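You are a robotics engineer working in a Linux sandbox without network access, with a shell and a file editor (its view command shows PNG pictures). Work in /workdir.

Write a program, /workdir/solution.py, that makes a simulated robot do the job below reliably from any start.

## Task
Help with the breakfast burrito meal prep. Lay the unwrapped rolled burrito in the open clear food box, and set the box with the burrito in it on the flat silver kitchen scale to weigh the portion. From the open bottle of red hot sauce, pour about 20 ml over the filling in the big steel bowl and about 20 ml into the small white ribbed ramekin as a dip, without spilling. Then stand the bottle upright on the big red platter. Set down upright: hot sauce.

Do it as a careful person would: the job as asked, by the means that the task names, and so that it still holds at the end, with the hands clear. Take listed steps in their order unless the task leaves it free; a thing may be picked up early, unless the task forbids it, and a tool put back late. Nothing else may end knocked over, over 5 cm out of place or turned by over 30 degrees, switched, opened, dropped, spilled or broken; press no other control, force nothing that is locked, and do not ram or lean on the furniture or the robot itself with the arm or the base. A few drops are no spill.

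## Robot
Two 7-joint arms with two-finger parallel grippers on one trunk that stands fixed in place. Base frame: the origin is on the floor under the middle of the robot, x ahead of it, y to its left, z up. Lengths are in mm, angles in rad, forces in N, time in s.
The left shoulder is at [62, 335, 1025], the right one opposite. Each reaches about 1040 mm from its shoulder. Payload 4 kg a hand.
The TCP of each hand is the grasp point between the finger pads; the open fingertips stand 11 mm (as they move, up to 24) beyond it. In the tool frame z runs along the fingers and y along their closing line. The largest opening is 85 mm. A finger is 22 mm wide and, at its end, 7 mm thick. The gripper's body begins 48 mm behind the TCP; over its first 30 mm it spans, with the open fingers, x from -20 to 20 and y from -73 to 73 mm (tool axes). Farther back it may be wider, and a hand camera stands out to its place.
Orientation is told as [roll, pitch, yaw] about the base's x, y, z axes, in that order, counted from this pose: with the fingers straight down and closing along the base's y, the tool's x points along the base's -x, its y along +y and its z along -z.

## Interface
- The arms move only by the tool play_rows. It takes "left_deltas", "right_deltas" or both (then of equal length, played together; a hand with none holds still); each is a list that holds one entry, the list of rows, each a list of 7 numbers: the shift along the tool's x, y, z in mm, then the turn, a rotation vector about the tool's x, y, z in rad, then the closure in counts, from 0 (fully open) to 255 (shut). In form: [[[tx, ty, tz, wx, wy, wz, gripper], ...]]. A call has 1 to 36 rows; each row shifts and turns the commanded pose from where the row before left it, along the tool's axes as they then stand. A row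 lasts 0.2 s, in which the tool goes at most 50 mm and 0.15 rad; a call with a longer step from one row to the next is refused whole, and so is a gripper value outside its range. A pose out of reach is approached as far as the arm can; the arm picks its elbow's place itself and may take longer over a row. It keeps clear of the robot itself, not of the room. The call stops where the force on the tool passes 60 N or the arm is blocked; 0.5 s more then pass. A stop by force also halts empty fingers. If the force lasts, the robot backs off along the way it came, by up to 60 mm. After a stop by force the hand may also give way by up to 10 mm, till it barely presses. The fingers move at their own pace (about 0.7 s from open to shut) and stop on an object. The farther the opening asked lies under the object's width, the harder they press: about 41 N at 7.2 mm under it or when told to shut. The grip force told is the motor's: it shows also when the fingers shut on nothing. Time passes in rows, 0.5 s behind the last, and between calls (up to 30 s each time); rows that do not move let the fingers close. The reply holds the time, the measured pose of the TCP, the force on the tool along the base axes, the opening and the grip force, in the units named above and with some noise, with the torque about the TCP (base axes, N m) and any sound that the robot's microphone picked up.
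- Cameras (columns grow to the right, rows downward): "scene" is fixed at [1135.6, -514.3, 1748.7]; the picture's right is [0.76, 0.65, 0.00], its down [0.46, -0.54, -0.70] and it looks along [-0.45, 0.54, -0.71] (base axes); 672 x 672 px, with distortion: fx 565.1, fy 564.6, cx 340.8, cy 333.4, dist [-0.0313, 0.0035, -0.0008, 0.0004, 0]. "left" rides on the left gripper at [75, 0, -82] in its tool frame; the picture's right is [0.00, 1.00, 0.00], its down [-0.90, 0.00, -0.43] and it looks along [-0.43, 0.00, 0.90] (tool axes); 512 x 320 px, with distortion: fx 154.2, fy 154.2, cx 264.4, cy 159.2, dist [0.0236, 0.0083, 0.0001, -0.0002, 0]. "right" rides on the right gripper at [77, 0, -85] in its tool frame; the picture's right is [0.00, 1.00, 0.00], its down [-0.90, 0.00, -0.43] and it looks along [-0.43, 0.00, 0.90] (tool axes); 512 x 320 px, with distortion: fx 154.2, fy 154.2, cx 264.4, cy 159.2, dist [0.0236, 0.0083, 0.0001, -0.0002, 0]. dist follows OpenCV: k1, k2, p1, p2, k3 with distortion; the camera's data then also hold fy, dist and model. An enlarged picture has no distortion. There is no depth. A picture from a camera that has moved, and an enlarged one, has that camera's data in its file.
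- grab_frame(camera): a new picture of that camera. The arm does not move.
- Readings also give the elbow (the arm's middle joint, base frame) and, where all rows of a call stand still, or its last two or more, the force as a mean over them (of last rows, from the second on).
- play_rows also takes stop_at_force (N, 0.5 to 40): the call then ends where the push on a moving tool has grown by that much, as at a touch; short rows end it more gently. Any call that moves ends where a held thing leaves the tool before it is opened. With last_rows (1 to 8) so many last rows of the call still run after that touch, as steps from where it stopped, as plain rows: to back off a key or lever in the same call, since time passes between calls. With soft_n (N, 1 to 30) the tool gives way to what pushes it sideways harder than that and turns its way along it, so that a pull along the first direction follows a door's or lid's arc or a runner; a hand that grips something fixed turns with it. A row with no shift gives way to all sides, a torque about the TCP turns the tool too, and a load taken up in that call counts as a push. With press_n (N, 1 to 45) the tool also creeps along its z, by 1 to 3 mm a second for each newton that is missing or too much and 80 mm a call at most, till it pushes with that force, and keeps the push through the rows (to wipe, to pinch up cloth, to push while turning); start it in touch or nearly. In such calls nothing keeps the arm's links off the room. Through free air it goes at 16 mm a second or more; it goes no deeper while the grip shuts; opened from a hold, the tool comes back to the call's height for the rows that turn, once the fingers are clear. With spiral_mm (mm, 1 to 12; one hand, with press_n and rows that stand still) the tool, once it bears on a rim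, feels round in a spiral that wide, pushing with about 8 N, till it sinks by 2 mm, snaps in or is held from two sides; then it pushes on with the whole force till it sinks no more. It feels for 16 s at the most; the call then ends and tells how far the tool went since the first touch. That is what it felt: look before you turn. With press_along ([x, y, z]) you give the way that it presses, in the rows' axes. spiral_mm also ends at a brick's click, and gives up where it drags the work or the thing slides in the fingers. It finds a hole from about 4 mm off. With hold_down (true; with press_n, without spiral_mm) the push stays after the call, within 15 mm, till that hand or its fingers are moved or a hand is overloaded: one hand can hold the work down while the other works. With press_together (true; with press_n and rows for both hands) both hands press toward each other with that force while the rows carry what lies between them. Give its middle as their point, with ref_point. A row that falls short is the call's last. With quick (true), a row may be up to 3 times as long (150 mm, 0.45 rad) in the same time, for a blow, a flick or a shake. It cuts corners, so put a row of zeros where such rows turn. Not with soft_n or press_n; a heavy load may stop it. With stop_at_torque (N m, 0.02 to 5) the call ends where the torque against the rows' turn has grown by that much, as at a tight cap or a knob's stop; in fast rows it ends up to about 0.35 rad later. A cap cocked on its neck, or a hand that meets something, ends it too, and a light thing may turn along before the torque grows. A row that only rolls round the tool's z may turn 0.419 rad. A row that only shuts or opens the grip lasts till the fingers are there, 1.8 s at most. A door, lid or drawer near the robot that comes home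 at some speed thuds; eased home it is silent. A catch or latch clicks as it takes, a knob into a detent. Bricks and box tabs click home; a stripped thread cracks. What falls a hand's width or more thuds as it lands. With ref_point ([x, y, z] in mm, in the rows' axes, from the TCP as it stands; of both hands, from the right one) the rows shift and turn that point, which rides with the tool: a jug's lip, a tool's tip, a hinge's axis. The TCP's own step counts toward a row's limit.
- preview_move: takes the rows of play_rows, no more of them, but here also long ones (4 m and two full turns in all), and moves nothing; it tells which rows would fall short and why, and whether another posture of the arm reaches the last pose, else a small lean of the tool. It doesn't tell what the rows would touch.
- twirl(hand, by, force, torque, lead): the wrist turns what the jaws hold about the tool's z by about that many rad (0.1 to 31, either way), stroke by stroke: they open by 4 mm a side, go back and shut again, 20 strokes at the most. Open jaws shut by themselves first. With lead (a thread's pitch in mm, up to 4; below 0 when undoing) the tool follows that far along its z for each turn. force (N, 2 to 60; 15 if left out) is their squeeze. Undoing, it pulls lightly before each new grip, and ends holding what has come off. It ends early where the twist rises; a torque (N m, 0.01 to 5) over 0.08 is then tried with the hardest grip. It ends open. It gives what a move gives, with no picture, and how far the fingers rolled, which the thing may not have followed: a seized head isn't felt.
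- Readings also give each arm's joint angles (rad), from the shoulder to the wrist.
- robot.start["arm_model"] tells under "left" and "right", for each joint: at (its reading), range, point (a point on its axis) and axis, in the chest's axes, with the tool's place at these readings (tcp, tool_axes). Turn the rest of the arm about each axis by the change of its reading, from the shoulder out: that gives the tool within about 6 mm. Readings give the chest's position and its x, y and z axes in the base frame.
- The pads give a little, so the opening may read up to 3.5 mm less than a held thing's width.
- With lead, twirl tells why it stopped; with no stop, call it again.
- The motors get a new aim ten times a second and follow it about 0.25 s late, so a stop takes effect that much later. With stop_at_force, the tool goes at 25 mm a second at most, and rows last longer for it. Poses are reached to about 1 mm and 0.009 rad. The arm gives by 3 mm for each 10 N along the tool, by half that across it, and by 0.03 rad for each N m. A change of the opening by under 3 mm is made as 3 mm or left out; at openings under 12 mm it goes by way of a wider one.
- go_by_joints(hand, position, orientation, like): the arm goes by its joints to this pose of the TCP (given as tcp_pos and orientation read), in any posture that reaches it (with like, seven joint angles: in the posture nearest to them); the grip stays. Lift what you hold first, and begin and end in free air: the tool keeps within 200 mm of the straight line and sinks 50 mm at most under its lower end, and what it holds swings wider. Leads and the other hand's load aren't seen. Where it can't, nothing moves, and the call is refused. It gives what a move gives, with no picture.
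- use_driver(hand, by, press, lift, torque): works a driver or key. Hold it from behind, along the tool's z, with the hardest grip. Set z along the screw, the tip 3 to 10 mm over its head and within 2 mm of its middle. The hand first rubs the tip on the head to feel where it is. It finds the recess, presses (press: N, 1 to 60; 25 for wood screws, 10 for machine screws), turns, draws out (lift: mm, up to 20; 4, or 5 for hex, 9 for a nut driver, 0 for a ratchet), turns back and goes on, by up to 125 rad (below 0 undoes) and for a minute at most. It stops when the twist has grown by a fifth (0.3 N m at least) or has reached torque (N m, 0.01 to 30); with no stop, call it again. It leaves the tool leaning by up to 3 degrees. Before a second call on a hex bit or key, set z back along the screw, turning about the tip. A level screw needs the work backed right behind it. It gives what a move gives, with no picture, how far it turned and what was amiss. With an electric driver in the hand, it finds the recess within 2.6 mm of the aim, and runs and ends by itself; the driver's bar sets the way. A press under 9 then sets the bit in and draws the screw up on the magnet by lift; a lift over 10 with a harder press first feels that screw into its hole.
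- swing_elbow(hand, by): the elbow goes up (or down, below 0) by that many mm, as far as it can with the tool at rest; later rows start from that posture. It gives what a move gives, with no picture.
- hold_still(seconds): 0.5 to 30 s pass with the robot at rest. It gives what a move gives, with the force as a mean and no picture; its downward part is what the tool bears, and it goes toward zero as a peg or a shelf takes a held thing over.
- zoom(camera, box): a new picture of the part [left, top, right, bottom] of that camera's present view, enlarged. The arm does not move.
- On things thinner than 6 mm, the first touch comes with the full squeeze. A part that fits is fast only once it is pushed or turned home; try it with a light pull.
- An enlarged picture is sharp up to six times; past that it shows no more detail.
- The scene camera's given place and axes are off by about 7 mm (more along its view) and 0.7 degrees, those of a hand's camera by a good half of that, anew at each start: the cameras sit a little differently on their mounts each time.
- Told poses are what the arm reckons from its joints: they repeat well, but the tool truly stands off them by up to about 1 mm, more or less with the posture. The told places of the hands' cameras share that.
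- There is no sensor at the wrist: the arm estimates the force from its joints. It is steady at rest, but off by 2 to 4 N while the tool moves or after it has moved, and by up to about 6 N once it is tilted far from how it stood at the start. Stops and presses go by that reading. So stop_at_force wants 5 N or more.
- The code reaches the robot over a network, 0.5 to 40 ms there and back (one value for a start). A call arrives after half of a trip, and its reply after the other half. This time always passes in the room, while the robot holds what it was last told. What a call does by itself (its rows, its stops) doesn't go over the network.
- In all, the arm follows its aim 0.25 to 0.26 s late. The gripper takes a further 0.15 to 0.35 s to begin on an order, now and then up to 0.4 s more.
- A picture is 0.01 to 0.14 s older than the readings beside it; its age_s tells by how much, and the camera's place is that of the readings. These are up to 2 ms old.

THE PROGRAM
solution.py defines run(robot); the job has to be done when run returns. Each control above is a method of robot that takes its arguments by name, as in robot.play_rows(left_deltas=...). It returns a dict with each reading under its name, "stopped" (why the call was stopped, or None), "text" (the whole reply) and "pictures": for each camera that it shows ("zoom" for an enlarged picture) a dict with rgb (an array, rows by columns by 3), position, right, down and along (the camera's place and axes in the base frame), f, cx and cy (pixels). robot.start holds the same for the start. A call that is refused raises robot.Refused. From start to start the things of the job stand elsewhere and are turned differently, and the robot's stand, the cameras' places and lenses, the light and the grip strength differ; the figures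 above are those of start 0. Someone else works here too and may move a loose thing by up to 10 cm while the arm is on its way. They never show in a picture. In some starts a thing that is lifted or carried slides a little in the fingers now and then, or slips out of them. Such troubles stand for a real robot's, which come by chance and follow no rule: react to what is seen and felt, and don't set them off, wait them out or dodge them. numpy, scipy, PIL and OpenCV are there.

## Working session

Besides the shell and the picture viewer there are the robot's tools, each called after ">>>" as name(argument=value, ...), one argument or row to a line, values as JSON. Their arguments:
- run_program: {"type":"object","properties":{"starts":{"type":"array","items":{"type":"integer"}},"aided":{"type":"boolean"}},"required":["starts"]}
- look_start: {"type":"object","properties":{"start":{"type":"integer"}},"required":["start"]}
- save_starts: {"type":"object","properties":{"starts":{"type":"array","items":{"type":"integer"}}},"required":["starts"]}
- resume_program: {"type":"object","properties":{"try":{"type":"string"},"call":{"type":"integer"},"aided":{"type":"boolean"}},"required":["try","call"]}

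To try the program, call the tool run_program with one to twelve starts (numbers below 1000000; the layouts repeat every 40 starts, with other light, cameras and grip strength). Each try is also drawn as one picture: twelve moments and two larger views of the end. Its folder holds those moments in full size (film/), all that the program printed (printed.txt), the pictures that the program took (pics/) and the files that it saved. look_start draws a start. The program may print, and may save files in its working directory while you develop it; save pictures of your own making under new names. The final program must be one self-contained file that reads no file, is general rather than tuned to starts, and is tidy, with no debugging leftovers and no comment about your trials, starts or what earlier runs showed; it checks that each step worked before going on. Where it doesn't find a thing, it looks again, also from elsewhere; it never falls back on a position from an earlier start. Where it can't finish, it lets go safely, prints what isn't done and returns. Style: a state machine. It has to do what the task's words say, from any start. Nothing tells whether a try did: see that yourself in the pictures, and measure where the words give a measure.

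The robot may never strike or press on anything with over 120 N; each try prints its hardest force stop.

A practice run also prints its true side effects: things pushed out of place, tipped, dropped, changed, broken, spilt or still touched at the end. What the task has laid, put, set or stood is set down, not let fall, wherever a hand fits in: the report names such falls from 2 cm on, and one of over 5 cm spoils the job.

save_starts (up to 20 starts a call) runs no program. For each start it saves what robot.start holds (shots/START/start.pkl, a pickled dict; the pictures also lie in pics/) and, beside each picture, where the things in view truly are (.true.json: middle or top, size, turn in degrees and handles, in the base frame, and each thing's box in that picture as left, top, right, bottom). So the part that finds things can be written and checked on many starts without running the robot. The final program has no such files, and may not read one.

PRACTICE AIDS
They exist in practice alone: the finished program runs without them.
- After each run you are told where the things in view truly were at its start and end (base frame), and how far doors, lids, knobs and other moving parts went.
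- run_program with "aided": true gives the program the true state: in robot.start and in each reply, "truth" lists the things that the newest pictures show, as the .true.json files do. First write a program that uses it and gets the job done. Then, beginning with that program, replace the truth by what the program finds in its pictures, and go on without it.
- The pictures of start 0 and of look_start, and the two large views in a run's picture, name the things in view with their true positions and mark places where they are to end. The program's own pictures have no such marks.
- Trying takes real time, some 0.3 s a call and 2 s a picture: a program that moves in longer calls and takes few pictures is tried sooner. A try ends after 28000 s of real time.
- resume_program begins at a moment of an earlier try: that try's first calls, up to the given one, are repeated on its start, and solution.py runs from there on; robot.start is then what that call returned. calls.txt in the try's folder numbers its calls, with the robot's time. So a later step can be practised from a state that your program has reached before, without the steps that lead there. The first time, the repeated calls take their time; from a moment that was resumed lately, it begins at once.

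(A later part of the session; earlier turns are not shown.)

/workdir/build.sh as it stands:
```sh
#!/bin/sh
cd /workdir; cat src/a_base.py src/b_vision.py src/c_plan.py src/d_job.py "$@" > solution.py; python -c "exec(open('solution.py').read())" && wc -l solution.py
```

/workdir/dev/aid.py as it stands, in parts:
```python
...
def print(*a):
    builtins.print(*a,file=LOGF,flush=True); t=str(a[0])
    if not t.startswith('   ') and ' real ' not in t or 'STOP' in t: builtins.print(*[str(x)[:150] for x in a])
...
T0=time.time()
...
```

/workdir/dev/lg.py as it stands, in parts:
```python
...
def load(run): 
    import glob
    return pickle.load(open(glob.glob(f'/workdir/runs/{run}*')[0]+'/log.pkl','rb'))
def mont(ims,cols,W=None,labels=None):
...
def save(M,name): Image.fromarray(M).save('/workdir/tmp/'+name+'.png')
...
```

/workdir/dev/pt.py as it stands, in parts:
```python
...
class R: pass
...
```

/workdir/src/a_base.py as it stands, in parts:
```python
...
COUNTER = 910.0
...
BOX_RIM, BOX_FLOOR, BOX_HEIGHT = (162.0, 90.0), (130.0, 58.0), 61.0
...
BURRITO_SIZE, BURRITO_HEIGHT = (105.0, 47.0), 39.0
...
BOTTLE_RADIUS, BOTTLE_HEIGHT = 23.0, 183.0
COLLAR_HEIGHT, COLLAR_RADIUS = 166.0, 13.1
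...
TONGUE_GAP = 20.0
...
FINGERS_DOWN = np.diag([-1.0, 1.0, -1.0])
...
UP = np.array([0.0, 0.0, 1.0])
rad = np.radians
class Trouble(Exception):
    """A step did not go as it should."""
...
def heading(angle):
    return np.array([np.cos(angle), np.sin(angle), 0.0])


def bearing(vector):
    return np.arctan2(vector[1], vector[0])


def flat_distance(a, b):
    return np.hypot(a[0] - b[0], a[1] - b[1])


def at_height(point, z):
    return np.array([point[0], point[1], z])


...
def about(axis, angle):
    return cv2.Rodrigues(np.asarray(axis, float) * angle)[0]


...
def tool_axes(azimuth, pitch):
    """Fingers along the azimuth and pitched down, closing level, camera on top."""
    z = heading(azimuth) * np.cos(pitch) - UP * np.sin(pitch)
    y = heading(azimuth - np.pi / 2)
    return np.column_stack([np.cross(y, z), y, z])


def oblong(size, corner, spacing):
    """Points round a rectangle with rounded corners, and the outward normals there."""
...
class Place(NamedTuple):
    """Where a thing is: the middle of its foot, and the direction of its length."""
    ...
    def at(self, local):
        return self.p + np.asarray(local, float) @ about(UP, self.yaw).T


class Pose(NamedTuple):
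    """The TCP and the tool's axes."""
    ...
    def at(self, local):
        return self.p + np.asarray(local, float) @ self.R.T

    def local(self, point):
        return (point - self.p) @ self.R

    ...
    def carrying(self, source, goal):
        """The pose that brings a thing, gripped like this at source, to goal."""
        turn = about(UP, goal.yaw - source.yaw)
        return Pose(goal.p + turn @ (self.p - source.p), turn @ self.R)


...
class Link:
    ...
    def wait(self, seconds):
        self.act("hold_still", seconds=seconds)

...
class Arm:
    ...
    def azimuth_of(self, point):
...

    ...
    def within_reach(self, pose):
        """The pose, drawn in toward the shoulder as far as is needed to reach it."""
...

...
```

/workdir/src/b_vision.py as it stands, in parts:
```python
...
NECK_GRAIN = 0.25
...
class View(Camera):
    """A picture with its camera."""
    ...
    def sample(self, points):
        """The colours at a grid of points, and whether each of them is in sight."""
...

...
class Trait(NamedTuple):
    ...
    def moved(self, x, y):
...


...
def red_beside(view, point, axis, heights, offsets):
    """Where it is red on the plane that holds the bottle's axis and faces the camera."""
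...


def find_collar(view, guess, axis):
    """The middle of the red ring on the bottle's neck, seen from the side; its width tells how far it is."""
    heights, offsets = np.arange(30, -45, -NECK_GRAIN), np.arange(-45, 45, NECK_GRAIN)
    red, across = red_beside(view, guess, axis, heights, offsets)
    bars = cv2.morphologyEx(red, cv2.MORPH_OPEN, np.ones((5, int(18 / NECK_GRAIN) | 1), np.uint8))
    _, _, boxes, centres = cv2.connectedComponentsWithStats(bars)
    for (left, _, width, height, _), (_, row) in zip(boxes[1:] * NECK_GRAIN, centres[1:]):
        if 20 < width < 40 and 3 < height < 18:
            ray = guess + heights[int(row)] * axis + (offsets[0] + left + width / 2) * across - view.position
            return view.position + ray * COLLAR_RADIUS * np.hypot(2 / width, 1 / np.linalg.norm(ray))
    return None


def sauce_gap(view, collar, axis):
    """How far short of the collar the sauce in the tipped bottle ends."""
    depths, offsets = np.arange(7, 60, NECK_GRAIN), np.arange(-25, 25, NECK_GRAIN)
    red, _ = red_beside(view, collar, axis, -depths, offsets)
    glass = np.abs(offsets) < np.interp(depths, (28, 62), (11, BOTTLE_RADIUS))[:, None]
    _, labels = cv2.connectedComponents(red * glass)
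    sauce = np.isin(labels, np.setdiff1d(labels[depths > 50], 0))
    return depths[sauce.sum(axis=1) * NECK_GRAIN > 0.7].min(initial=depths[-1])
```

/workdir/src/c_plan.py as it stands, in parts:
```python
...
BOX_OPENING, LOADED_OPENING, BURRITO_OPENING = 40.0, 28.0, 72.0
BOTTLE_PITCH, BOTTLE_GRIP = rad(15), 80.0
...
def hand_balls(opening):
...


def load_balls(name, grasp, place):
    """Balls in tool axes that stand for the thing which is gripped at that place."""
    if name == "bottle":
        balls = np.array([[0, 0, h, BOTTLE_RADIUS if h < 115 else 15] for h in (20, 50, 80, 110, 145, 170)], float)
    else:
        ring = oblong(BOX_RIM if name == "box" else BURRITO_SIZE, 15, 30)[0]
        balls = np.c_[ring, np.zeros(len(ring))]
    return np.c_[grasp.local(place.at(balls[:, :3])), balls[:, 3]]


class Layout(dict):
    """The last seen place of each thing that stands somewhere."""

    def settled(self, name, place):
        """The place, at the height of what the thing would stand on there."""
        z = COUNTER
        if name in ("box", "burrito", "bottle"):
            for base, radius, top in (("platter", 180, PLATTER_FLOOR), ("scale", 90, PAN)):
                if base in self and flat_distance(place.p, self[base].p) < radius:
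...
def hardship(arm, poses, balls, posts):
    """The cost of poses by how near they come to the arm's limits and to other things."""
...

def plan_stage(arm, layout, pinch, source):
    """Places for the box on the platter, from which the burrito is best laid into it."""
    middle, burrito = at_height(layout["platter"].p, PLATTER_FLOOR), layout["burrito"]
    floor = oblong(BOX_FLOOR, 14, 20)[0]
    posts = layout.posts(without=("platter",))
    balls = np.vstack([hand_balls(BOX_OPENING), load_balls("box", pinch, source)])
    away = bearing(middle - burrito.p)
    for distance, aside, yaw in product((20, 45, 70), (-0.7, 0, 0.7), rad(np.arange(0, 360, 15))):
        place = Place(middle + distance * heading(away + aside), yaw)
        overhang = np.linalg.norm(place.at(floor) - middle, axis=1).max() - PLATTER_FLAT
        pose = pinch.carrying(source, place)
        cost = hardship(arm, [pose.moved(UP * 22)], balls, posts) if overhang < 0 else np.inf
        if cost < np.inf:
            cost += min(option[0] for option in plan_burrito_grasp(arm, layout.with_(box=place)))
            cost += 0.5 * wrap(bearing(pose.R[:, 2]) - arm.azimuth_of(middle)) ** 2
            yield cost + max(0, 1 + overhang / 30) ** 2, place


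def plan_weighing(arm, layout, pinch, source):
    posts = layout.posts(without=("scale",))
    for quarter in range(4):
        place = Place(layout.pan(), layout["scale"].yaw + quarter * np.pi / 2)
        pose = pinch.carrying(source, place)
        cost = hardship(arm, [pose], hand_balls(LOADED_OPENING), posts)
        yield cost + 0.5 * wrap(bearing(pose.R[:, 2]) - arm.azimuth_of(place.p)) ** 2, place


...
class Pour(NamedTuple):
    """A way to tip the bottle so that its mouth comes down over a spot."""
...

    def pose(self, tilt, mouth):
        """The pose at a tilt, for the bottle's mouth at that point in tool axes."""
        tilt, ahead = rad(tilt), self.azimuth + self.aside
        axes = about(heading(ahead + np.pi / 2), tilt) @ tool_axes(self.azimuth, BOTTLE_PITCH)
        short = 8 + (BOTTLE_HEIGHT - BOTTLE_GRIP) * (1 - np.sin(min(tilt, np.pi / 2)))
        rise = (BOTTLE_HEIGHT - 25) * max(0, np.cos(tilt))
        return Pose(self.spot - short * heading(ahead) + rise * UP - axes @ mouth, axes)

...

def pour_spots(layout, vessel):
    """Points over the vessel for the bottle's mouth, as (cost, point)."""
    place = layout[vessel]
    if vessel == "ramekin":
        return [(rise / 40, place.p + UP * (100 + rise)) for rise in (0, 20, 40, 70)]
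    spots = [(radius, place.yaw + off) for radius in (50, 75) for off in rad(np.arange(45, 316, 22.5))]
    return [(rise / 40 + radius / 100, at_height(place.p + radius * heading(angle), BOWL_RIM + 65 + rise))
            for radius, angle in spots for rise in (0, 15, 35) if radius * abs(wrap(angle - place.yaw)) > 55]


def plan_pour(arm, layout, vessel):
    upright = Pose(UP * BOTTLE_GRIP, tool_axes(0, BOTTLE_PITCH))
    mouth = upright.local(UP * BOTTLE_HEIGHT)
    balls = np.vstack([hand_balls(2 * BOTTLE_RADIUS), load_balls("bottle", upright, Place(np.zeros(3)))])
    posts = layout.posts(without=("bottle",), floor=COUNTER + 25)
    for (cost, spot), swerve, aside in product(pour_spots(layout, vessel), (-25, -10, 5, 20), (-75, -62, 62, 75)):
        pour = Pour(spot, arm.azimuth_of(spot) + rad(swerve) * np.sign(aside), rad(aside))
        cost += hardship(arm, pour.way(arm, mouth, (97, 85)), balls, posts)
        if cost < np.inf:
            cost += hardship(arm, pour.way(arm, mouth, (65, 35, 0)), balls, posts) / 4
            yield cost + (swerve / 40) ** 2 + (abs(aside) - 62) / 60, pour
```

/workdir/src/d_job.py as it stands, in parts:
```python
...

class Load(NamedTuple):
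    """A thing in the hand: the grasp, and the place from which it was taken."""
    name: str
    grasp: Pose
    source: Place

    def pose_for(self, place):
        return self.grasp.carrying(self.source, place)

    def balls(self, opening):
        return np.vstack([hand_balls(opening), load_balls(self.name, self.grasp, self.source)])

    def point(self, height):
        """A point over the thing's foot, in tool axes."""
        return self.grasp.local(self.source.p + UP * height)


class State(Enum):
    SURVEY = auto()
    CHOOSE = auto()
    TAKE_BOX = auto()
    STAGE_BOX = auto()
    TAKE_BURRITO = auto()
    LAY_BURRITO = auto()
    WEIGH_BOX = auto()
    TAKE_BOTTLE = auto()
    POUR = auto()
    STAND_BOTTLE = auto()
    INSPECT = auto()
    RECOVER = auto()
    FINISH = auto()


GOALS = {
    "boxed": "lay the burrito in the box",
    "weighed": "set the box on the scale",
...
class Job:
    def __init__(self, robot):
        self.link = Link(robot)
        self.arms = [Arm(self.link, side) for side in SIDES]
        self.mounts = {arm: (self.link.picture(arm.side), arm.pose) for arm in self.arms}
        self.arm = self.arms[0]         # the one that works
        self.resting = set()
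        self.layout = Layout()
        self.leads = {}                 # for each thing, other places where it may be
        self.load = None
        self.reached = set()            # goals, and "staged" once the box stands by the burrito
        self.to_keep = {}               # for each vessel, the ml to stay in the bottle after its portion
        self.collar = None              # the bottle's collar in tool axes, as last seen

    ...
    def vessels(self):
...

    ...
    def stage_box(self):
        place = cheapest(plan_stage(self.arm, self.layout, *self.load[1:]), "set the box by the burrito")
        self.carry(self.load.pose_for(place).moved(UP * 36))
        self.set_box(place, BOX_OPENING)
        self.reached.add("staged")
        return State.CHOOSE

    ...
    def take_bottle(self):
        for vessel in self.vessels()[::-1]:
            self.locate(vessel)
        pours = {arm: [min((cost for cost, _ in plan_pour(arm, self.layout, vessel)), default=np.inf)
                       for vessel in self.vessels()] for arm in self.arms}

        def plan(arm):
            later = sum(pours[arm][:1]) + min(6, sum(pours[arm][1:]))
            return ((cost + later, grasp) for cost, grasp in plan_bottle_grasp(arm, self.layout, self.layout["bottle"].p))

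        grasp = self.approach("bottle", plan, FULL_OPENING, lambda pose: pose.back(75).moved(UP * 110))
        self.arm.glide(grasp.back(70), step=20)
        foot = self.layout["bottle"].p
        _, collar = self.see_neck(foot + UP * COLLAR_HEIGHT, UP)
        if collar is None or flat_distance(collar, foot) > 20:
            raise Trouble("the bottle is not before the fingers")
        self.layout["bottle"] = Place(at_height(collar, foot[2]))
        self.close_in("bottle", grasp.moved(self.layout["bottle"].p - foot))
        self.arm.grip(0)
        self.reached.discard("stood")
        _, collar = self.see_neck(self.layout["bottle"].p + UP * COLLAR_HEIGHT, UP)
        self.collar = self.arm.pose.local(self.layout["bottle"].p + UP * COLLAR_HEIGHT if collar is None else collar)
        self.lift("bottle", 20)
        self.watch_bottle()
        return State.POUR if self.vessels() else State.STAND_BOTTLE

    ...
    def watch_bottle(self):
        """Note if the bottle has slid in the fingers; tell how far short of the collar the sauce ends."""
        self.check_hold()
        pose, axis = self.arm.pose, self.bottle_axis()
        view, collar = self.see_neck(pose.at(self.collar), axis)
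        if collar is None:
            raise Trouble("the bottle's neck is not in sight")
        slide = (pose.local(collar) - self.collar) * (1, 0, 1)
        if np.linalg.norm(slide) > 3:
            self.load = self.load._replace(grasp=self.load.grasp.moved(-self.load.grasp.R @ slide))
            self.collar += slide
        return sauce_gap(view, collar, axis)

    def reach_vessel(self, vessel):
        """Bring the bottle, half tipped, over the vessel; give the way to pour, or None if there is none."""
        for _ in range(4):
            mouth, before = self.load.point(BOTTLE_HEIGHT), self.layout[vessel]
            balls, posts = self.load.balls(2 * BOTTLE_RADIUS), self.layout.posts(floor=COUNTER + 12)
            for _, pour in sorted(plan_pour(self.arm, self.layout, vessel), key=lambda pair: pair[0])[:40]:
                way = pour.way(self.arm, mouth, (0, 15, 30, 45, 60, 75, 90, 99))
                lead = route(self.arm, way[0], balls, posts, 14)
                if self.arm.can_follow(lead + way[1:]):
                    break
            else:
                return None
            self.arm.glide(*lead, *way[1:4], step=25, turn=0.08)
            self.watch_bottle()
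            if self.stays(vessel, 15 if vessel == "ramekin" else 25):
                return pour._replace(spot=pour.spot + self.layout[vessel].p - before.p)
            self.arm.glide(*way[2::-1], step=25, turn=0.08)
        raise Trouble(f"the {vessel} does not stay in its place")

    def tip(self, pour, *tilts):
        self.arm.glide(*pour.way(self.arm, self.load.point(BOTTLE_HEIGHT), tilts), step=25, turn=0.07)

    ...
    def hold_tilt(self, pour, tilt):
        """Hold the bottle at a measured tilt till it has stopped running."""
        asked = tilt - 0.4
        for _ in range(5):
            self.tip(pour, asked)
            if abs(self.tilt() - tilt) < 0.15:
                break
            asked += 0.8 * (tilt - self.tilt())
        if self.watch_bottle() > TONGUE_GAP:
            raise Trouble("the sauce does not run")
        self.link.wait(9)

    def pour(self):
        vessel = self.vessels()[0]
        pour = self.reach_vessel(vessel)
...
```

View /workdir/tmp/m.png

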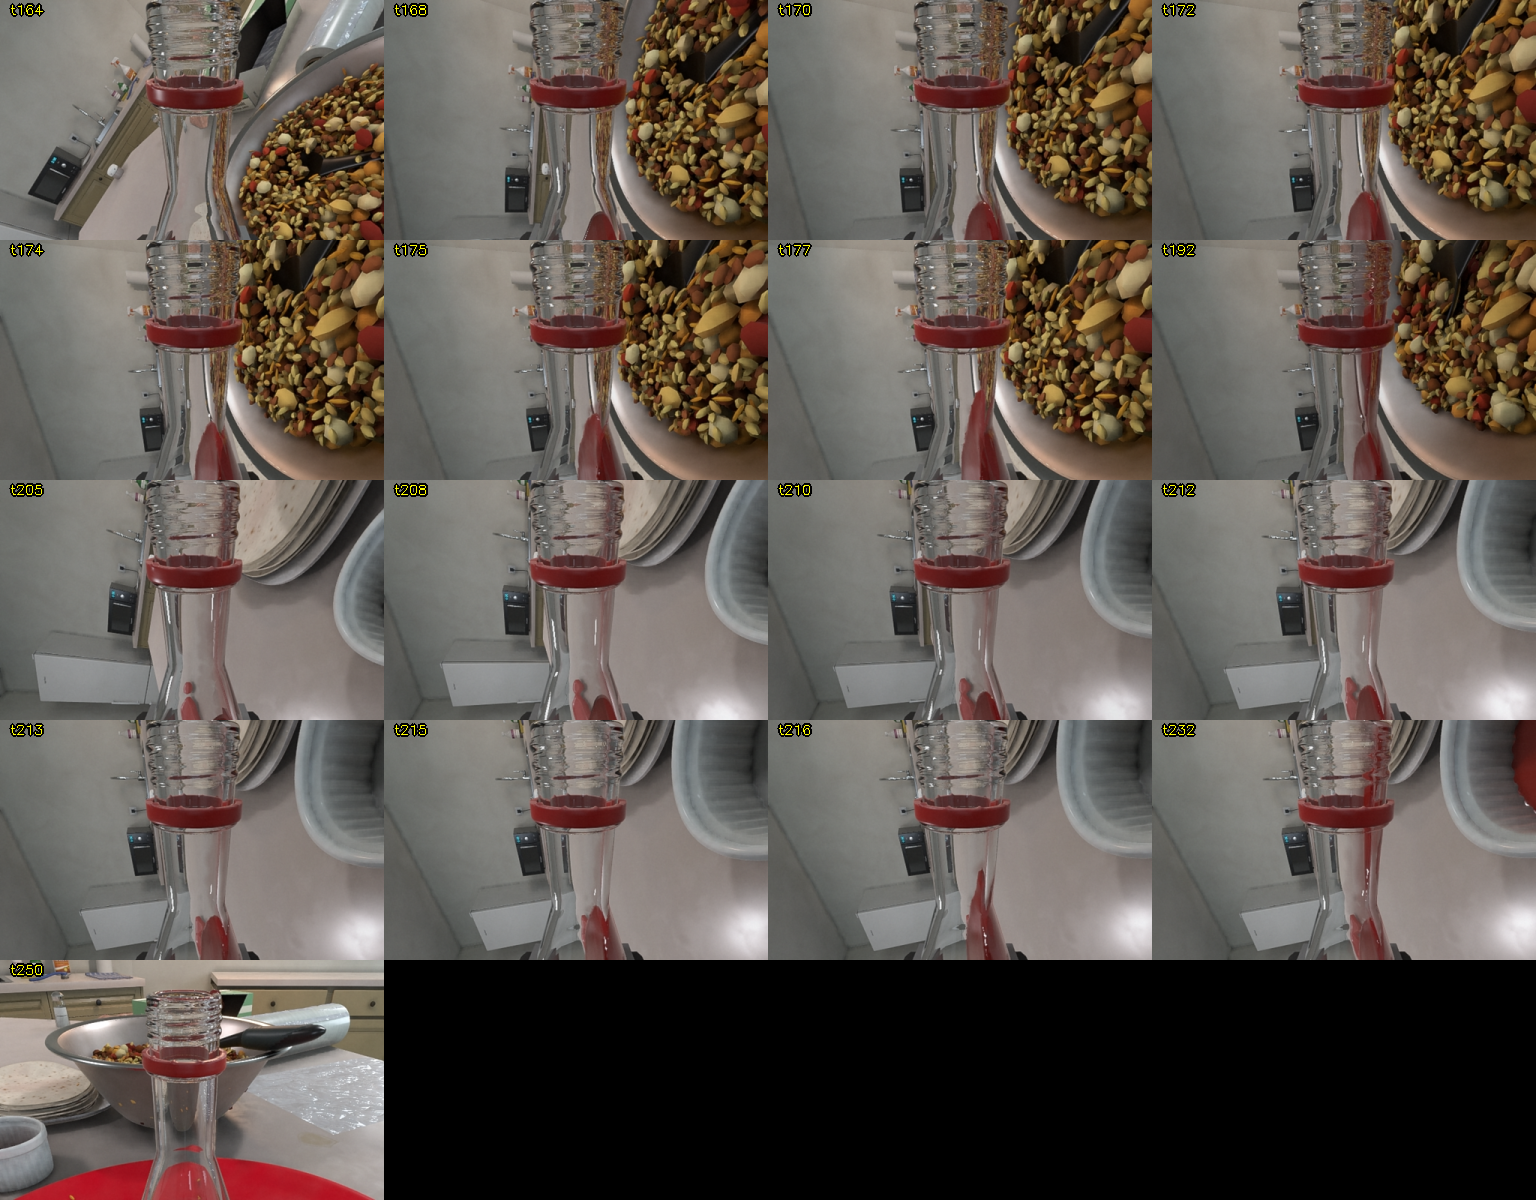

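```bash
cd /workdir; python - <<'E'
def rep(a,b,n=1):
    global s
    assert s.count(a)==n,(s.count(a),a); s=s.replace(a,b)
p='src/b_vision.py'; s=open(p).read()
rep('''    bars = cv2.morphologyEx(red, cv2.MORPH_OPEN,''','''    red = cv2.morphologyEx(red, cv2.MORPH_CLOSE, np.ones((7, 1), np.uint8))
    bars = cv2.morphologyEx(red, cv2.MORPH_OPEN,''')
open(p,'w').write(s)
E
cat > dev/nk.py <<'E'
import sys; sys.path.insert(0,'/workdir/dev')
from lg import *
exec(''.join(open('/workdir/src/'+f).read() for f in ('a_base.py','b_vision.py','c_plan.py','d_job.py')))
np.set_printoptions(precision=1,suppress=True,linewidth=200)
def pose_of(d):
    r=d['read']; s=d['side']; return Pose(np.array(r[s+'_tcp_pos']),Rotation.from_euler('xyz',r[s+'_orientation']).as_matrix()@FINGERS_DOWN)
if __name__=='__main__':
    L=[d for d in load(sys.argv[1]) if d['tag']=='neck']; ims=[]; zs=[]
    for d in L:
        P=pose_of(d); v=View(d); c=find_collar(v,d['guess'],d['axis']); zs.append(np.nan if c is None else P.local(c)[2])
        red,_=red_beside(v,d['guess'],d['axis'],np.arange(15,-15,-.25),np.arange(-22,22,.25))
        a=np.cross(d['guess']-v.position,d['axis']); a/=np.linalg.norm(a)
        rgb,_=v.sample(d['guess']+np.arange(15,-15,-.25)[:,None,None]*d['axis']+np.arange(-22,22,.25)[:,None]*a)
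        ims.append(np.vstack([rgb,np.dstack([red*255]*3)]))
    print(np.array(zs)); sel=eval('np.s_['+sys.argv[2]+']'); save(mont(ims[sel],8,None,['%.1f'%z for z in zs[sel]]),'m')
E
python dev/nk.py 014 0:16
```

```text
[ 46.2 -21.6 -21.4 -15.1 -19.4 -20.1 -19.4 -20.  -20.1 -20.1 -20.  -20.1 -20.1 -19.5 -20.1 -19.4 -19.9 -20.6 -20.  -19.4 -20.  -19.4 -19.4 -19.4 -19.4 -19.5 -19.5 -19.3 -18.8 -19.4 -19.4 -19.4 -19.4
 -18.8 -12.8  39.2]
```

View /workdir/tmp/m.png

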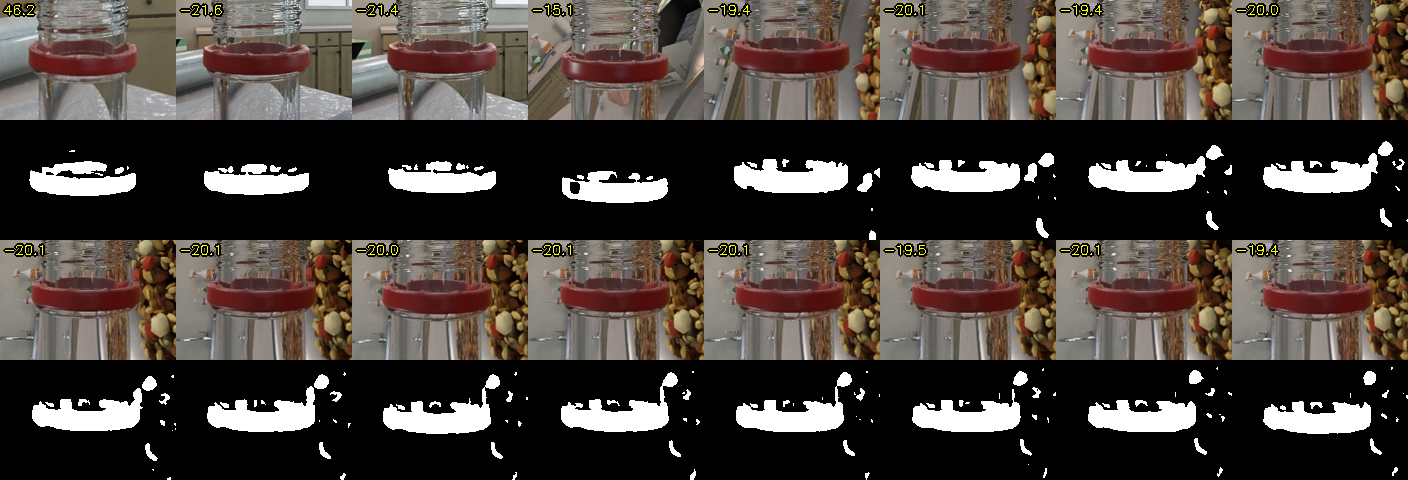

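```bash
cd /workdir; python - <<'E'
def rep(a,b,n=1):
    global s
    assert s.count(a)==n,(s.count(a),a); s=s.replace(a,b)
p='src/b_vision.py'; s=open(p).read()
rep('np.ones((7, 1), np.uint8))','np.ones((3, 15), np.uint8))')
open(p,'w').write(s)

p='src/c_plan.py'; s=open(p).read()
i=s.index('def load_balls'); j=s.index('class Layout')
s=s[:i]+'''class Load(NamedTuple):
    """A thing in the hand: the grasp, and the place from which it was taken."""
    name: str
    grasp: Pose
    source: Place

    def pose_for(self, place):
        return self.grasp.carrying(self.source, place)

    def point(self, height):
        """A point over the thing's foot, in tool axes."""
        return self.grasp.local(self.source.p + UP * height)

    def balls(self, opening):
        """Balls in tool axes that stand for the hand and the thing."""
        if self.name == "bottle":
            centres = np.outer((20, 50, 80, 110, 145, 170), UP)
            radii = np.where(centres[:, 2] < 115, BOTTLE_RADIUS, COLLAR_RADIUS + 2)
        else:
            centres = oblong(BOX_RIM if self.name == "box" else BURRITO_SIZE, 15, 30)[0]
            radii = np.zeros(len(centres))
        return np.vstack([hand_balls(opening), np.c_[self.grasp.local(self.source.at(centres)), radii]])

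    def slid(self, before, after):
        """The load once it has turned and slid between the pads, a point on it going from before to after."""
        before, after = before[::2], after[::2]
        turn = about([0, 1, 0], bearing(after) - bearing(before))
        rise = np.linalg.norm(after) - np.linalg.norm(before)
        return self._replace(grasp=Pose(self.grasp.p - UP * rise, self.grasp.R @ turn))


UPRIGHT_BOTTLE = Load("bottle", Pose(UP * BOTTLE_GRIP, tool_axes(0, BOTTLE_PITCH)), Place(np.zeros(3)))


'''+s[j:]
rep('''def plan_stage(arm, layout, pinch, source):''','''def plan_stage(arm, layout, load):''')
rep('''    balls = np.vstack([hand_balls(BOX_OPENING), load_balls("box", pinch, source)])
''','''    balls = load.balls(BOX_OPENING)
''')
rep('pose = pinch.carrying(source, place)','pose = load.pose_for(place)',2)
rep('def plan_weighing(arm, layout, pinch, source):','def plan_weighing(arm, layout, load):')
i=s.index('    def pose(self, tilt, mouth):'); j=s.index('def pour_spots')
s=s[:i]+'''    def pose(self, tilt, load):
        tilt, ahead = rad(tilt), self.azimuth + self.aside
        upright = about(UP, self.azimuth - bearing(load.grasp.R[:, 2])) @ load.grasp.R
        axes = about(heading(ahead + np.pi / 2), tilt) @ upright
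        short = 8 + (BOTTLE_HEIGHT - BOTTLE_GRIP) * (1 - np.sin(min(tilt, np.pi / 2)))
        rise = (BOTTLE_HEIGHT - 25) * max(0, np.cos(tilt))
        return Pose(self.spot - short * heading(ahead) + rise * UP - axes @ load.point(BOTTLE_HEIGHT), axes)

    def way(self, arm, load, tilts):
        return [arm.within_reach(self.pose(tilt, load)) if tilt < 60 else self.pose(tilt, load) for tilt in tilts]


'''+s[j:]
i=s.index('def plan_pour')
s=s[:i]+'''def plan_pour(arm, layout, vessel, load=UPRIGHT_BOTTLE):
    balls = load.balls(2 * BOTTLE_RADIUS)
    posts = layout.posts(without=("bottle",), floor=COUNTER + 25)
    for (cost, spot), swerve, aside in product(pour_spots(layout, vessel), (-25, -10, 5, 20), (-75, -62, 62, 75)):
        pour = Pour(spot, arm.azimuth_of(spot) + rad(swerve) * np.sign(aside), rad(aside))
        cost += hardship(arm, pour.way(arm, load, (97, 85)), balls, posts)
        if cost < np.inf:
            cost += hardship(arm, pour.way(arm, load, (65, 35, 0)), balls, posts) / 4
            yield cost + (swerve / 40) ** 2 + (75 - abs(aside)) / 30, pour
'''
open(p,'w').write(s)

p='src/d_job.py'; s=open(p).read()
i=s.index('class Load'); j=s.index('class State'); s=s[:i]+s[j:]
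rep('*self.load[1:]','self.load',2)
rep('''            mouth, before = self.load.point(BOTTLE_HEIGHT), self.layout[vessel]
''','''            before = self.layout[vessel]
''')
rep('plan_pour(self.arm, self.layout, vessel), key','plan_pour(self.arm, self.layout, vessel, self.load), key')
rep('pour.way(self.arm, mouth, (0','pour.way(self.arm, self.load, (0')
rep('pour.way(self.arm, self.load.point(BOTTLE_HEIGHT), tilts)','pour.way(self.arm, self.load, tilts)')
rep('''        slide = (pose.local(collar) - self.collar) * (1, 0, 1)
        if np.linalg.norm(slide) > 3:
            self.load = self.load._replace(grasp=self.load.grasp.moved(-self.load.grasp.R @ slide))
            self.collar += slide
''','''        along, aside, deeper = pose.local(collar) - self.collar
        if abs(deeper) < 3:
            self.follow_collar((along, aside, 0))
        elif abs(aside) < 0.15 * abs(deeper):   # red behind the collar would widen it on one side alone
            self.follow_collar((along, aside, deeper))
        collar = pose.at(self.collar)
''')
rep('''    def reach_vessel(self''','''    def follow_collar(self, shift):
        self.load = self.load.slid(self.collar, self.collar + shift)
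        self.collar = self.collar + shift

    def reach_vessel(self''')
rep('''        asked = tilt - 0.4
        for _ in range(5):
            self.tip(pour, asked)
            if abs(self.tilt() - tilt) < 0.15:
                break
            asked += 0.8 * (tilt - self.tilt())
        if self.watch_bottle() > TONGUE_GAP:
            raise Trouble("the sauce does not run")
        self.link.wait(9)
''','''        asked = tilt - 0.4
        self.tip(pour, asked)
        if self.watch_bottle() > TONGUE_GAP:
            raise Trouble("the sauce does not run")
        for _ in range(4):
            for _ in range(3):
                if abs(self.tilt() - tilt) > 0.15:
                    asked += np.clip(0.8 * (tilt - self.tilt()), -0.5, 0.5)
                    self.tip(pour, asked)
            self.link.wait(2)
            self.watch_bottle()
''')
open(p,'w').write(s)
p='dev/aid.py'; s=open(p).read()
s+='''
SKIP_POUR=True
if SKIP_POUR:
    def pour(self):
        vessel=self.vessels()[0]; print('POUR t%.1f real %.0f'%(self.link.readings['time'],time.time()-T0),self.arm.side)
        pour=self.reach_vessel(vessel)
        if pour is None: return State.STAND_BOTTLE
        print('   pour',pour.spot-self.layout[vessel].p,np.degrees(pour[1:]))
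        self.tip(pour,30,15,0); self.reached.add(vessel)
        return State.POUR if self.vessels() else State.STAND_BOTTLE
    Job.pour=pour
'''
open(p,'w').write(s)
E
./build.sh dev/aid.py; python dev/nk.py 014 0:16; python - <<'E'
import sys; sys.path.insert(0,'/workdir/dev')
from nk import *
L=UPRIGHT_BOTTLE; c=L.point(166); M=L.slid(c,c+[-2,0,7]); print(c,M.point(166),M.point(80),M.point(0))
E
cat dev/pt.py | head -30
```

```text
1450 solution.py
[ 46.2 -21.6 -21.4 -20.3 -29.4 -28.1 -23.3 -20.  -20.1 -20.1 -20.  -20.1 -20.1 -26.3 -26.7 -26.6 -20.2 -20.1 -20.  -19.7 -20.3 -19.7 -19.7 -19.6 -19.6 -19.8 -19.7 -19.6 -19.1 -19.7 -19.7 -19.6 -19.6
 -19.1 -14.2  39.2]
[ 83.1   0.  -22.3] [ 81.1   0.  -15.3] [-3.4  0.   0.6] [-82.1   0.   15.4]
import sys,time
from common import *
exec(''.join(open('../src/'+f).read() for f in ('a_base.py','b_vision.py','c_plan.py')))
TN={'platter':'red platter','bowl':'steel mixing bowl','scale':'kitchen scale','ramekin':'ramekin','box':'food box','burrito':'rolled burrito','bottle':'hot sauce bottle'}
def true_layout(tr):
    L=Layout(); a=rad(tr['steel mixing bowl']['yaw']-180)
    for n,k in TN.items():
        t=tr[k]; yaw={'bowl':a+rad(-158),'scale':a,'burrito':a+rad(127),'box':rad(t.get('yaw',0))}.get(n,0)
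        L[n]=Place(np.array([*t['centre'][:2],914. if n=='burrito' else 910.]),yaw)
    return L
class R: pass
def best(o):
    o=list(o); return min(o,key=lambda p:p[0],default=(np.inf,None))
D=lambda x:int(round(np.degrees(wrap(x))))
if __name__=='__main__':
  for s in eval(sys.argv[1]):
    st,tr=load(s); r=R(); r.start=st; link=Link(r); arms=[Arm(link,h) for h in SIDES]; L=true_layout(tr); t0=time.time()
    c,g,a=min(((*best(plan_box_pinch(a,L,False)),a) for a in arms),key=lambda x:x[0])
    src=L.pop('box'); c2,pl=best(plan_stage(a,L,g,src)); L['box']=pl
    c3,gb=best(plan_burrito_grasp(a,L)); L.pop('burrito'); c4,g2=best(plan_box_pinch(a,L,True)); L.pop('box'); c5,w=best(plan_weighing(a,L,g2,pl)); L['box']=w
    pit=lambda g:D(np.arcsin(-g.R[2,2]))
    print(s,a.side[0],'pinch %.1f p%d | stage %.1f off%d yaw%d az%d| bur %.1f p%d | pinch %.1f p%d | weigh %.1f %d'%(c,pit(g),c2,flat_distance(pl.p,L['platter'].p),D(pl.yaw),D(bearing(g.carrying(src,pl).R[:,2])),c3,pit(gb),c4,pit(g2),c5,D(w.yaw)),end=' || ')
    for a in arms:
        cb,g=best(plan_bottle_grasp(a,L,L['bottle'].p)); o=a.side[0]+' b%.1f'%cb
        for v in ('bowl','ramekin'):
            c,p=best(plan_pour(a,L,v)); o+=' %.1f'%c+('' if c==np.inf else '(%d,%d)'%(D(p.aside),p.spot[2]))
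        print(o,end=' ; ')
    print('%.0fs'%(time.time()-t0))
```

```bash
cd /workdir; python - <<'E'
p='src/b_vision.py'; s=open(p).read()
i=s.index('    red = cv2.morphologyEx(red, cv2.MORPH_CLOSE'); j=s.index('def sauce_gap')
s=s[:i]+'''    bars = cv2.morphologyEx(red, cv2.MORPH_OPEN, np.ones((5, int(18 / NECK_GRAIN) | 1), np.uint8))
    _, _, boxes, centres = cv2.connectedComponentsWithStats(bars)
    for (_, top, _, rows, _), (column, row) in zip(boxes[1:], centres[1:].astype(int)):
        gaps = offsets[red[top + rows // 4:top + rows].mean(axis=0) < 0.2]
        left, right = gaps[gaps < offsets[column]].max(initial=-99), gaps[gaps > offsets[column]].min(initial=99)
        width = right - left - NECK_GRAIN
        if 20 < width < 40 and 3 < rows * NECK_GRAIN < 18:
            ray = guess + heights[row] * axis + (left + right) / 2 * across - view.position
            return view.position + ray * COLLAR_RADIUS * np.hypot(2 / width, 1 / np.linalg.norm(ray))
    return None


'''+s[j:]
open(p,'w').write(s)
E
./build.sh dev/aid.py; python dev/nk.py 014 0:16; sed -i 's/plan_stage(a,L,g,src)/plan_stage(a,L,Load("box",g,src))/; s/plan_weighing(a,L,g2,pl)/plan_weighing(a,L,Load("box",g2,pl))/' dev/pt.py; cd dev; python pt.py "[0,2,6,12]"
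```

```text
1452 solution.py
[ 46.2 -21.5 -21.4 -20.2 -19.4 -20.7 -19.4 -20.  -20.1 -20.1 -20.  -20.1 -20.1 -20.1 -20.1 -19.9 -20.  -20.  -20.6 -20.6 -20.  -19.4 -19.4 -19.4 -19.4 -19.4 -18.9 -19.3 -18.8 -19.4 -19.4 -19.4 -19.4
 -19.4 -14.2  27.3]
0 l pinch 1.2 p49 | stage 0.3 off45 yaw-105 az-23| bur 0.3 p72 | pinch 0.0 p76 | weigh 0.2 0 || l b6.1 1.9(-75,1095) 0.0(-75,1010) ; r b0.2 0.8(75,1080) 1.4(-75,1010) ; 1s
2 r pinch 0.3 p59 | stage 0.2 off44 yaw-30 az-18| bur 0.2 p72 | pinch 0.0 p76 | weigh 0.1 135 || l b0.3 inf inf ; r b3.0 0.8(75,1080) 0.0(-75,1010) ; 2s
6 l pinch 0.1 p69 | stage 1.1 off45 yaw0 az-71| bur 0.9 p65 | pinch 0.1 p69 | weigh 0.0 0 || l b1.4 inf 2.2(-75,1010) ; r b0.2 0.8(75,1080) inf ; 1s
12 l pinch 0.0 p69 | stage 0.2 off44 yaw105 az-4| bur 0.2 p72 | pinch 0.0 p76 | weigh 0.2 -135 || l b0.1 0.8(-75,1080) 0.0(-75,1010) ; r b0.0 inf inf ; 2s
```

```bash
cd /workdir; python - <<'E'
def rep(a,b,n=1):
    global s
    assert s.count(a)==n,(s.count(a),a); s=s.replace(a,b)
p='src/d_job.py'; s=open(p).read()
rep('''        if collar is None or flat_distance(collar, foot) > 20:
            raise Trouble("the bottle is not before the fingers")
        self.layout["bottle"] = Place(at_height(collar, foot[2]))
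''','''        if collar is None or flat_distance(collar, foot) > 25:
            raise Trouble("the bottle is not before the fingers")
        across = grasp.R[:, 1]
        self.layout["bottle"] = Place(foot + across * (across @ (collar - foot)))
''')
open(p,'w').write(s)
E
./build.sh dev/aid.py
```

```text
1453 solution.py
```

>>> run_program(
  starts=[0,1,2,6,12,17],
  aided=true,
)

```text
start 0: the program ran to its end; ended at 260 s after 154 calls; force stops 0; side effects: none; picture: runs/015_start0/film.png
truly, at the start (base frame, mm): rolled burrito middle [716.0, 72.0, 932.0]; food box top [925.0, 377.0, 914.0], turned -73.0 degrees; food box middle [925.0, 377.0, 940.0], turned -73.0 degrees; kitchen scale pan top [598.0, 310.0, 928.0], turned -90.0 degrees; hot sauce bottle middle [721.0, -271.0, 1001.0], turned -163.0 degrees; steel mixing bowl middle [954.0, -157.0, 963.0], turned 180.0 degrees; ramekin middle [878.0, 170.0, 933.0], turned -174.0 degrees; red platter top [614.0, -19.0, 914.0], turned 180.0 degrees; kitchen scale tare button middle [494.0, 255.0, 929.0], slid to -0.0 (shut 0.0, open 2.0); lid middle [550.0, -280.0, 919.0], turned 180.0 degrees; red platter middle [614.0, 1.0, 922.0], turned 180.0 degrees; kitchen scale middle [580.0, 310.0, 919.0], turned -90.0 degrees
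truly, at the end (base frame, mm): rolled burrito middle [598.0, 315.0, 947.0]; food box top [595.0, 310.0, 932.0], turned -1.0 degrees; food box middle [595.0, 310.0, 958.0], turned -1.0 degrees; kitchen scale pan top [598.0, 310.0, 928.0], turned -90.0 degrees; hot sauce bottle middle [627.0, 11.0, 1005.0], turned -164.0 degrees; steel mixing bowl middle [954.0, -157.0, 963.0], turned 180.0 degrees; ramekin middle [878.0, 170.0, 933.0], turned -174.0 degrees; red platter top [614.0, -19.0, 914.0], turned 180.0 degrees
truly, parts that move: kitchen scale tare button slides from 0 (shut) to 2 (open) mm: -0 at the start, -0 to -0 on the way, -0 at the end
   STOP/SOUND t51.8 stopped in row 24 (left hand): the held thing left the tool; the commanded pose is now the measured one []
STAGE_BOX: the left arm stopped: stopped in row 24 (left hand): the held thing left the tool; the commanded pose is now the measured one
STAND_BOTTLE: the bottle is not seen standing where it was set down
TAKE_BOTTLE: the bottle is not before the fingers
TAKE_BOTTLE: the bottle is not before the fingers
Not done: stand the bottle on the platter

start 1: the program ran to its end; ended at 250 s after 153 calls; force stops 0; side effects: none; picture: runs/015_start1/film.png
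truly, at the start (base frame, mm): rolled burrito middle [716.0, 122.0, 932.0]; food box top [987.0, 320.0, 914.0], turned 3.0 degrees; food box middle [987.0, 320.0, 940.0], turned 3.0 degrees; kitchen scale pan top [598.0, 360.0, 928.0], turned -90.0 degrees; hot sauce bottle middle [657.0, -224.0, 1001.0], turned 126.0 degrees; steel mixing bowl middle [954.0, -107.0, 963.0], turned 180.0 degrees; ramekin middle [875.0, 168.0, 933.0], turned 5.0 degrees; red platter top [614.0, 31.0, 914.0], turned 180.0 degrees; kitchen scale tare button middle [494.0, 305.0, 929.0], slid to -0.0 (shut 0.0, open 2.0); lid middle [550.0, -230.0, 919.0], turned 180.0 degrees; red platter middle [614.0, 51.0, 922.0], turned 180.0 degrees; kitchen scale middle [580.0, 360.0, 919.0], turned -90.0 degrees
truly, at the end (base frame, mm): rolled burrito middle [600.0, 363.0, 947.0]; food box top [597.0, 358.0, 932.0], turned 0.0 degrees; food box middle [597.0, 358.0, 958.0], turned 0.0 degrees; kitchen scale pan top [598.0, 360.0, 928.0], turned -90.0 degrees; hot sauce bottle middle [608.0, 52.0, 1005.0], turned 149.0 degrees; steel mixing bowl middle [954.0, -107.0, 963.0], turned 180.0 degrees; ramekin middle [875.0, 168.0, 933.0], turned 5.0 degrees; red platter top [614.0, 31.0, 914.0], turned 180.0 degrees
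truly, parts that move: kitchen scale tare button slides from 0 (shut) to 2 (open) mm: -0 at the start, -0 to -0 on the way, -0 at the end; island right drawer slides from 0 (shut) to 360 (open) mm: 0 at the start, 0 to 0 on the way, 0 at the end
   STOP/SOUND t53.9 stopped in row 7 (left hand): the force on the tool changed by as much as was asked; the commanded pose now lies on the row's line, as far along as th []
STAGE_BOX: something is under the box
   STOP/SOUND t62.8 stopped in row 8 (left hand): the force on the tool changed by as much as was asked; the commanded pose now lies on the row's line, as far along as th []
The job is done.

start 2: the program ran to its end; ended at 130 s after 85 calls; force stops 0; side effects: none; picture: runs/015_start2/film.png
truly, at the start (base frame, mm): rolled burrito middle [593.0, -420.0, 932.0]; food box top [844.0, -284.0, 914.0], turned -28.0 degrees; food box middle [844.0, -284.0, 940.0], turned -28.0 degrees; kitchen scale pan top [677.0, -168.0, 928.0], turned -135.0 degrees; hot sauce bottle middle [296.0, -597.0, 1001.0], turned 174.0 degrees; steel mixing bowl middle [599.0, -750.0, 963.0], turned 135.0 degrees; ramekin middle [880.0, -528.0, 933.0], turned -48.0 degrees; red platter top [456.0, -412.0, 914.0], turned 135.0 degrees; red platter middle [470.0, -398.0, 922.0], turned 135.0 degrees; lid middle [226.0, -552.0, 919.0], turned 135.0 degrees; kitchen scale tare button middle [565.0, -134.0, 929.0], slid to -0.0 (shut 0.0, open 2.0)
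truly, at the end (base frame, mm): rolled burrito middle [428.0, -423.0, 933.0]; food box top [431.0, -418.0, 918.0], turned -31.0 degrees; food box middle [431.0, -418.0, 944.0], turned -31.0 degrees; kitchen scale pan top [677.0, -168.0, 928.0], turned -135.0 degrees; hot sauce bottle middle [296.0, -597.0, 1001.0], turned 174.0 degrees; steel mixing bowl middle [599.0, -750.0, 963.0], turned 135.0 degrees; ramekin middle [880.0, -528.0, 933.0], turned -48.0 degrees; red platter top [456.0, -412.0, 914.0], turned 135.0 degrees; wrapped burrito middle [175.0, -756.0, 953.0]; wrapped burrito middle [201.0, -747.0, 924.0]; serving spoon middle [560.0, -735.0, 1002.0], turned -21.0 degrees; lid middle [226.0, -552.0, 919.0], turned 135.0 degrees; wrapped burrito middle [149.0, -764.0, 926.0]; freezer bag middle [118.0, -761.0, 927.0]; red platter middle [470.0, -398.0, 922.0], turned 135.0 degrees; cling film sheet middle [332.0, -964.0, 910.0], its own corners [[554.0, -925.0, 910.0], [371.0, -741.0, 910.0], [109.0, -1003.0, 910.0], [293.0, -1186.0, 910.0]], 100% lying open
truly, parts that move: kitchen scale tare button slides from 0 (shut) to 2 (open) mm: -0 at the start, -0 to -0 on the way, -0 at the end; island right drawer slides from 0 (shut) to 360 (open) mm: 0 at the start, 0 to 0 on the way, 0 at the end
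TAKE_BOX: a move was refused: it found no way there; nothing moved
TAKE_BOX: a move was refused: it found no way there; nothing moved
TAKE_BOX: a move was refused: it found no way there; nothing moved
TAKE_BOX: a move was refused: it found no way there; nothing moved
Not done: set the box on the scale; pour sauce over the filling; pour sauce into the ramekin; stand the bottle on the platter

start 6: the program ran to its end; ended at 262 s after 158 calls; force stops 0; side effects: none; picture: runs/015_start6/film.png
truly, at the start (base frame, mm): rolled burrito middle [716.0, -78.0, 932.0]; food box top [796.0, 209.0, 914.0], turned 51.0 degrees; food box middle [796.0, 209.0, 940.0], turned 51.0 degrees; kitchen scale pan top [598.0, 160.0, 928.0], turned -90.0 degrees; hot sauce bottle middle [641.0, -462.0, 1001.0], turned 114.0 degrees; steel mixing bowl middle [954.0, -307.0, 963.0], turned 180.0 degrees; ramekin middle [1006.0, 102.0, 933.0], turned 135.0 degrees; red platter top [614.0, -169.0, 914.0], turned 180.0 degrees; kitchen scale tare button middle [494.0, 105.0, 929.0], slid to -0.0 (shut 0.0, open 2.0); kitchen scale middle [580.0, 160.0, 919.0], turned -90.0 degrees; red platter middle [614.0, -149.0, 922.0], turned 180.0 degrees
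truly, at the end (base frame, mm): rolled burrito middle [602.0, 166.0, 947.0]; food box top [599.0, 159.0, 932.0], turned 0.0 degrees; food box middle [599.0, 159.0, 958.0], turned 0.0 degrees; kitchen scale pan top [598.0, 160.0, 928.0], turned -90.0 degrees; hot sauce bottle middle [613.0, -150.0, 1005.0], turned 131.0 degrees; steel mixing bowl middle [954.0, -307.0, 963.0], turned 180.0 degrees; ramekin middle [1006.0, 102.0, 933.0], turned 135.0 degrees; red platter top [614.0, -169.0, 914.0], turned 180.0 degrees; freezer bag middle [622.0, -655.0, 927.0]
truly, parts that move: kitchen scale tare button slides from 0 (shut) to 2 (open) mm: -0 at the start, -0 to -0 on the way, -0 at the end; island right drawer slides from 0 (shut) to 360 (open) mm: 0 at the start, 0 to 0 on the way, 0 at the end
   STOP/SOUND t176.2 stopped in row 8 (right hand): the force on the tool changed by as much as was asked; the commanded pose now lies on the row's line, as far along as t []
The job is done.

start 12: the program ran to its end; ended at 236 s after 131 calls; force stops 0; side effects: none; picture: runs/015_start12/film.png
truly, at the start (base frame, mm): rolled burrito middle [561.0, 451.0, 932.0]; food box top [507.0, 832.0, 914.0], turned 156.0 degrees; food box middle [507.0, 832.0, 940.0], turned 156.0 degrees; kitchen scale pan top [310.0, 536.0, 928.0], turned -45.0 degrees; hot sauce bottle middle [764.0, 196.0, 1001.0], turned 112.0 degrees; steel mixing bowl middle [891.0, 458.0, 963.0], turned -135.0 degrees; ramekin middle [711.0, 774.0, 933.0], turned -29.0 degrees; red platter top [554.0, 315.0, 914.0], turned -135.0 degrees; kitchen scale tare button middle [275.0, 424.0, 929.0], slid to -0.0 (shut 0.0, open 2.0); kitchen scale middle [297.0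, 523.0, 919.0], turned -45.0 degrees; red platter middle [540.0, 329.0, 922.0], turned -135.0 degrees; lid middle [693.0, 85.0, 919.0], turned -135.0 degrees
truly, at the end (base frame, mm): rolled burrito middle [307.0, 541.0, 947.0]; food box top [310.0, 536.0, 932.0], turned -136.0 degrees; food box middle [310.0, 536.0, 958.0], turned -136.0 degrees; kitchen scale pan top [310.0, 536.0, 928.0], turned -45.0 degrees; hot sauce bottle middle [542.0, 330.0, 1005.0], turned 155.0 degrees; steel mixing bowl middle [891.0, 458.0, 963.0], turned -135.0 degrees; ramekin middle [711.0, 774.0, 933.0], turned -29.0 degrees; red platter top [554.0, 315.0, 914.0], turned -135.0 degrees; kitchen scale middle [297.0, 523.0, 919.0], turned -45.0 degrees; kitchen scale tare button middle [275.0, 424.0, 929.0], slid to -0.0 (shut 0.0, open 2.0)
truly, parts that move: kitchen scale tare button slides from 0 (shut) to 2 (open) mm: -0 at the start, -0 to -0 on the way, -0 at the end
   STOP/SOUND t72.1 stopped in row 1 (left hand): the held thing left the tool; the commanded pose is now the measured one []
The job is done.

start 17: the program ran to its end; ended at 219 s after 138 calls; force stops 0; side effects: none; picture: runs/015_start17/film.png
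truly, at the start (base frame, mm): rolled burrito middle [716.0, 122.0, 932.0]; food box top [887.0, 481.0, 914.0], turned 161.0 degrees; food box middle [887.0, 481.0, 940.0], turned 161.0 degrees; kitchen scale pan top [598.0, 360.0, 928.0], turned -90.0 degrees; hot sauce bottle middle [642.0, -263.0, 1001.0], turned -138.0 degrees; steel mixing bowl middle [954.0, -107.0, 963.0], turned 180.0 degrees; ramekin middle [880.0, 150.0, 933.0], turned 180.0 degrees; red platter top [614.0, 31.0, 914.0], turned 180.0 degrees; kitchen scale tare button middle [494.0, 305.0, 929.0], slid to -0.0 (shut 0.0, open 2.0); lid middle [550.0, -230.0, 919.0], turned 180.0 degrees; red platter middle [614.0, 51.0, 922.0], turned 180.0 degrees; kitchen scale middle [580.0, 360.0, 919.0], turned -90.0 degrees
truly, at the end (base frame, mm): rolled burrito middle [599.0, 366.0, 947.0]; food box top [598.0, 360.0, 932.0], turned -180.0 degrees; food box middle [598.0, 360.0, 958.0], turned -180.0 degrees; kitchen scale pan top [598.0, 360.0, 928.0], turned -90.0 degrees; hot sauce bottle middle [642.0, -263.0, 1001.0], turned -138.0 degrees; steel mixing bowl middle [954.0, -107.0, 963.0], turned 180.0 degrees; ramekin middle [880.0, 150.0, 933.0], turned 180.0 degrees; red platter top [614.0, 31.0, 914.0], turned 180.0 degrees
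truly, parts that move: kitchen scale tare button slides from 0 (shut) to 2 (open) mm: -0 at the start, -0 to -0 on the way, -0 at the end; island right drawer slides from 0 (shut) to 360 (open) mm: 0 at the start, 0 to 0 on the way, 0 at the end; island middle top drawer slides from 0 (shut) to 360 (open) mm: 0 at the start, 0 to 0 on the way, 0 at the end
TAKE_BOTTLE: the bottle is not before the fingers
TAKE_BOTTLE: the bottle is not before the fingers
TAKE_BOTTLE: the bottle is not before the fingers
TAKE_BOTTLE: the bottle is not before the fingers
Not done: pour sauce over the filling; pour sauce into the ramekin; stand the bottle on the platter
```

```bash
cd /workdir; for r in runs/015*; do echo $r; tail -2 $r/log.txt | cut -c1-60; done
```

```text
runs/015_start0
   joints t260.1 right [ 289.4 -657.7 1230. ]
Not done: stand the bottle on the platter
runs/015_start1
FINISH t245.4 real 581 left [0.18, -0.27, 0.16, 2.03, 0.14, 
The job is done.
runs/015_start12
   joints t235.6 left [ 289.4  657.7 1230. ]
The job is done.
runs/015_start17
   joints t219.2 left [ 289.4  657.7 1230. ]
Not done: pour sauce over the filling; pour sauce into the r
runs/015_start2
FINISH t126.9 real 332 right [-0.34, -0.67, -0.01, 2.0, -0.0
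Not done: set the box on the scale; pour sauce over the fill
runs/015_start6
FINISH t255.5 real 596 left [0.53, -0.2, 0.18, 1.99, 0.1, 0.
The job is done.
```

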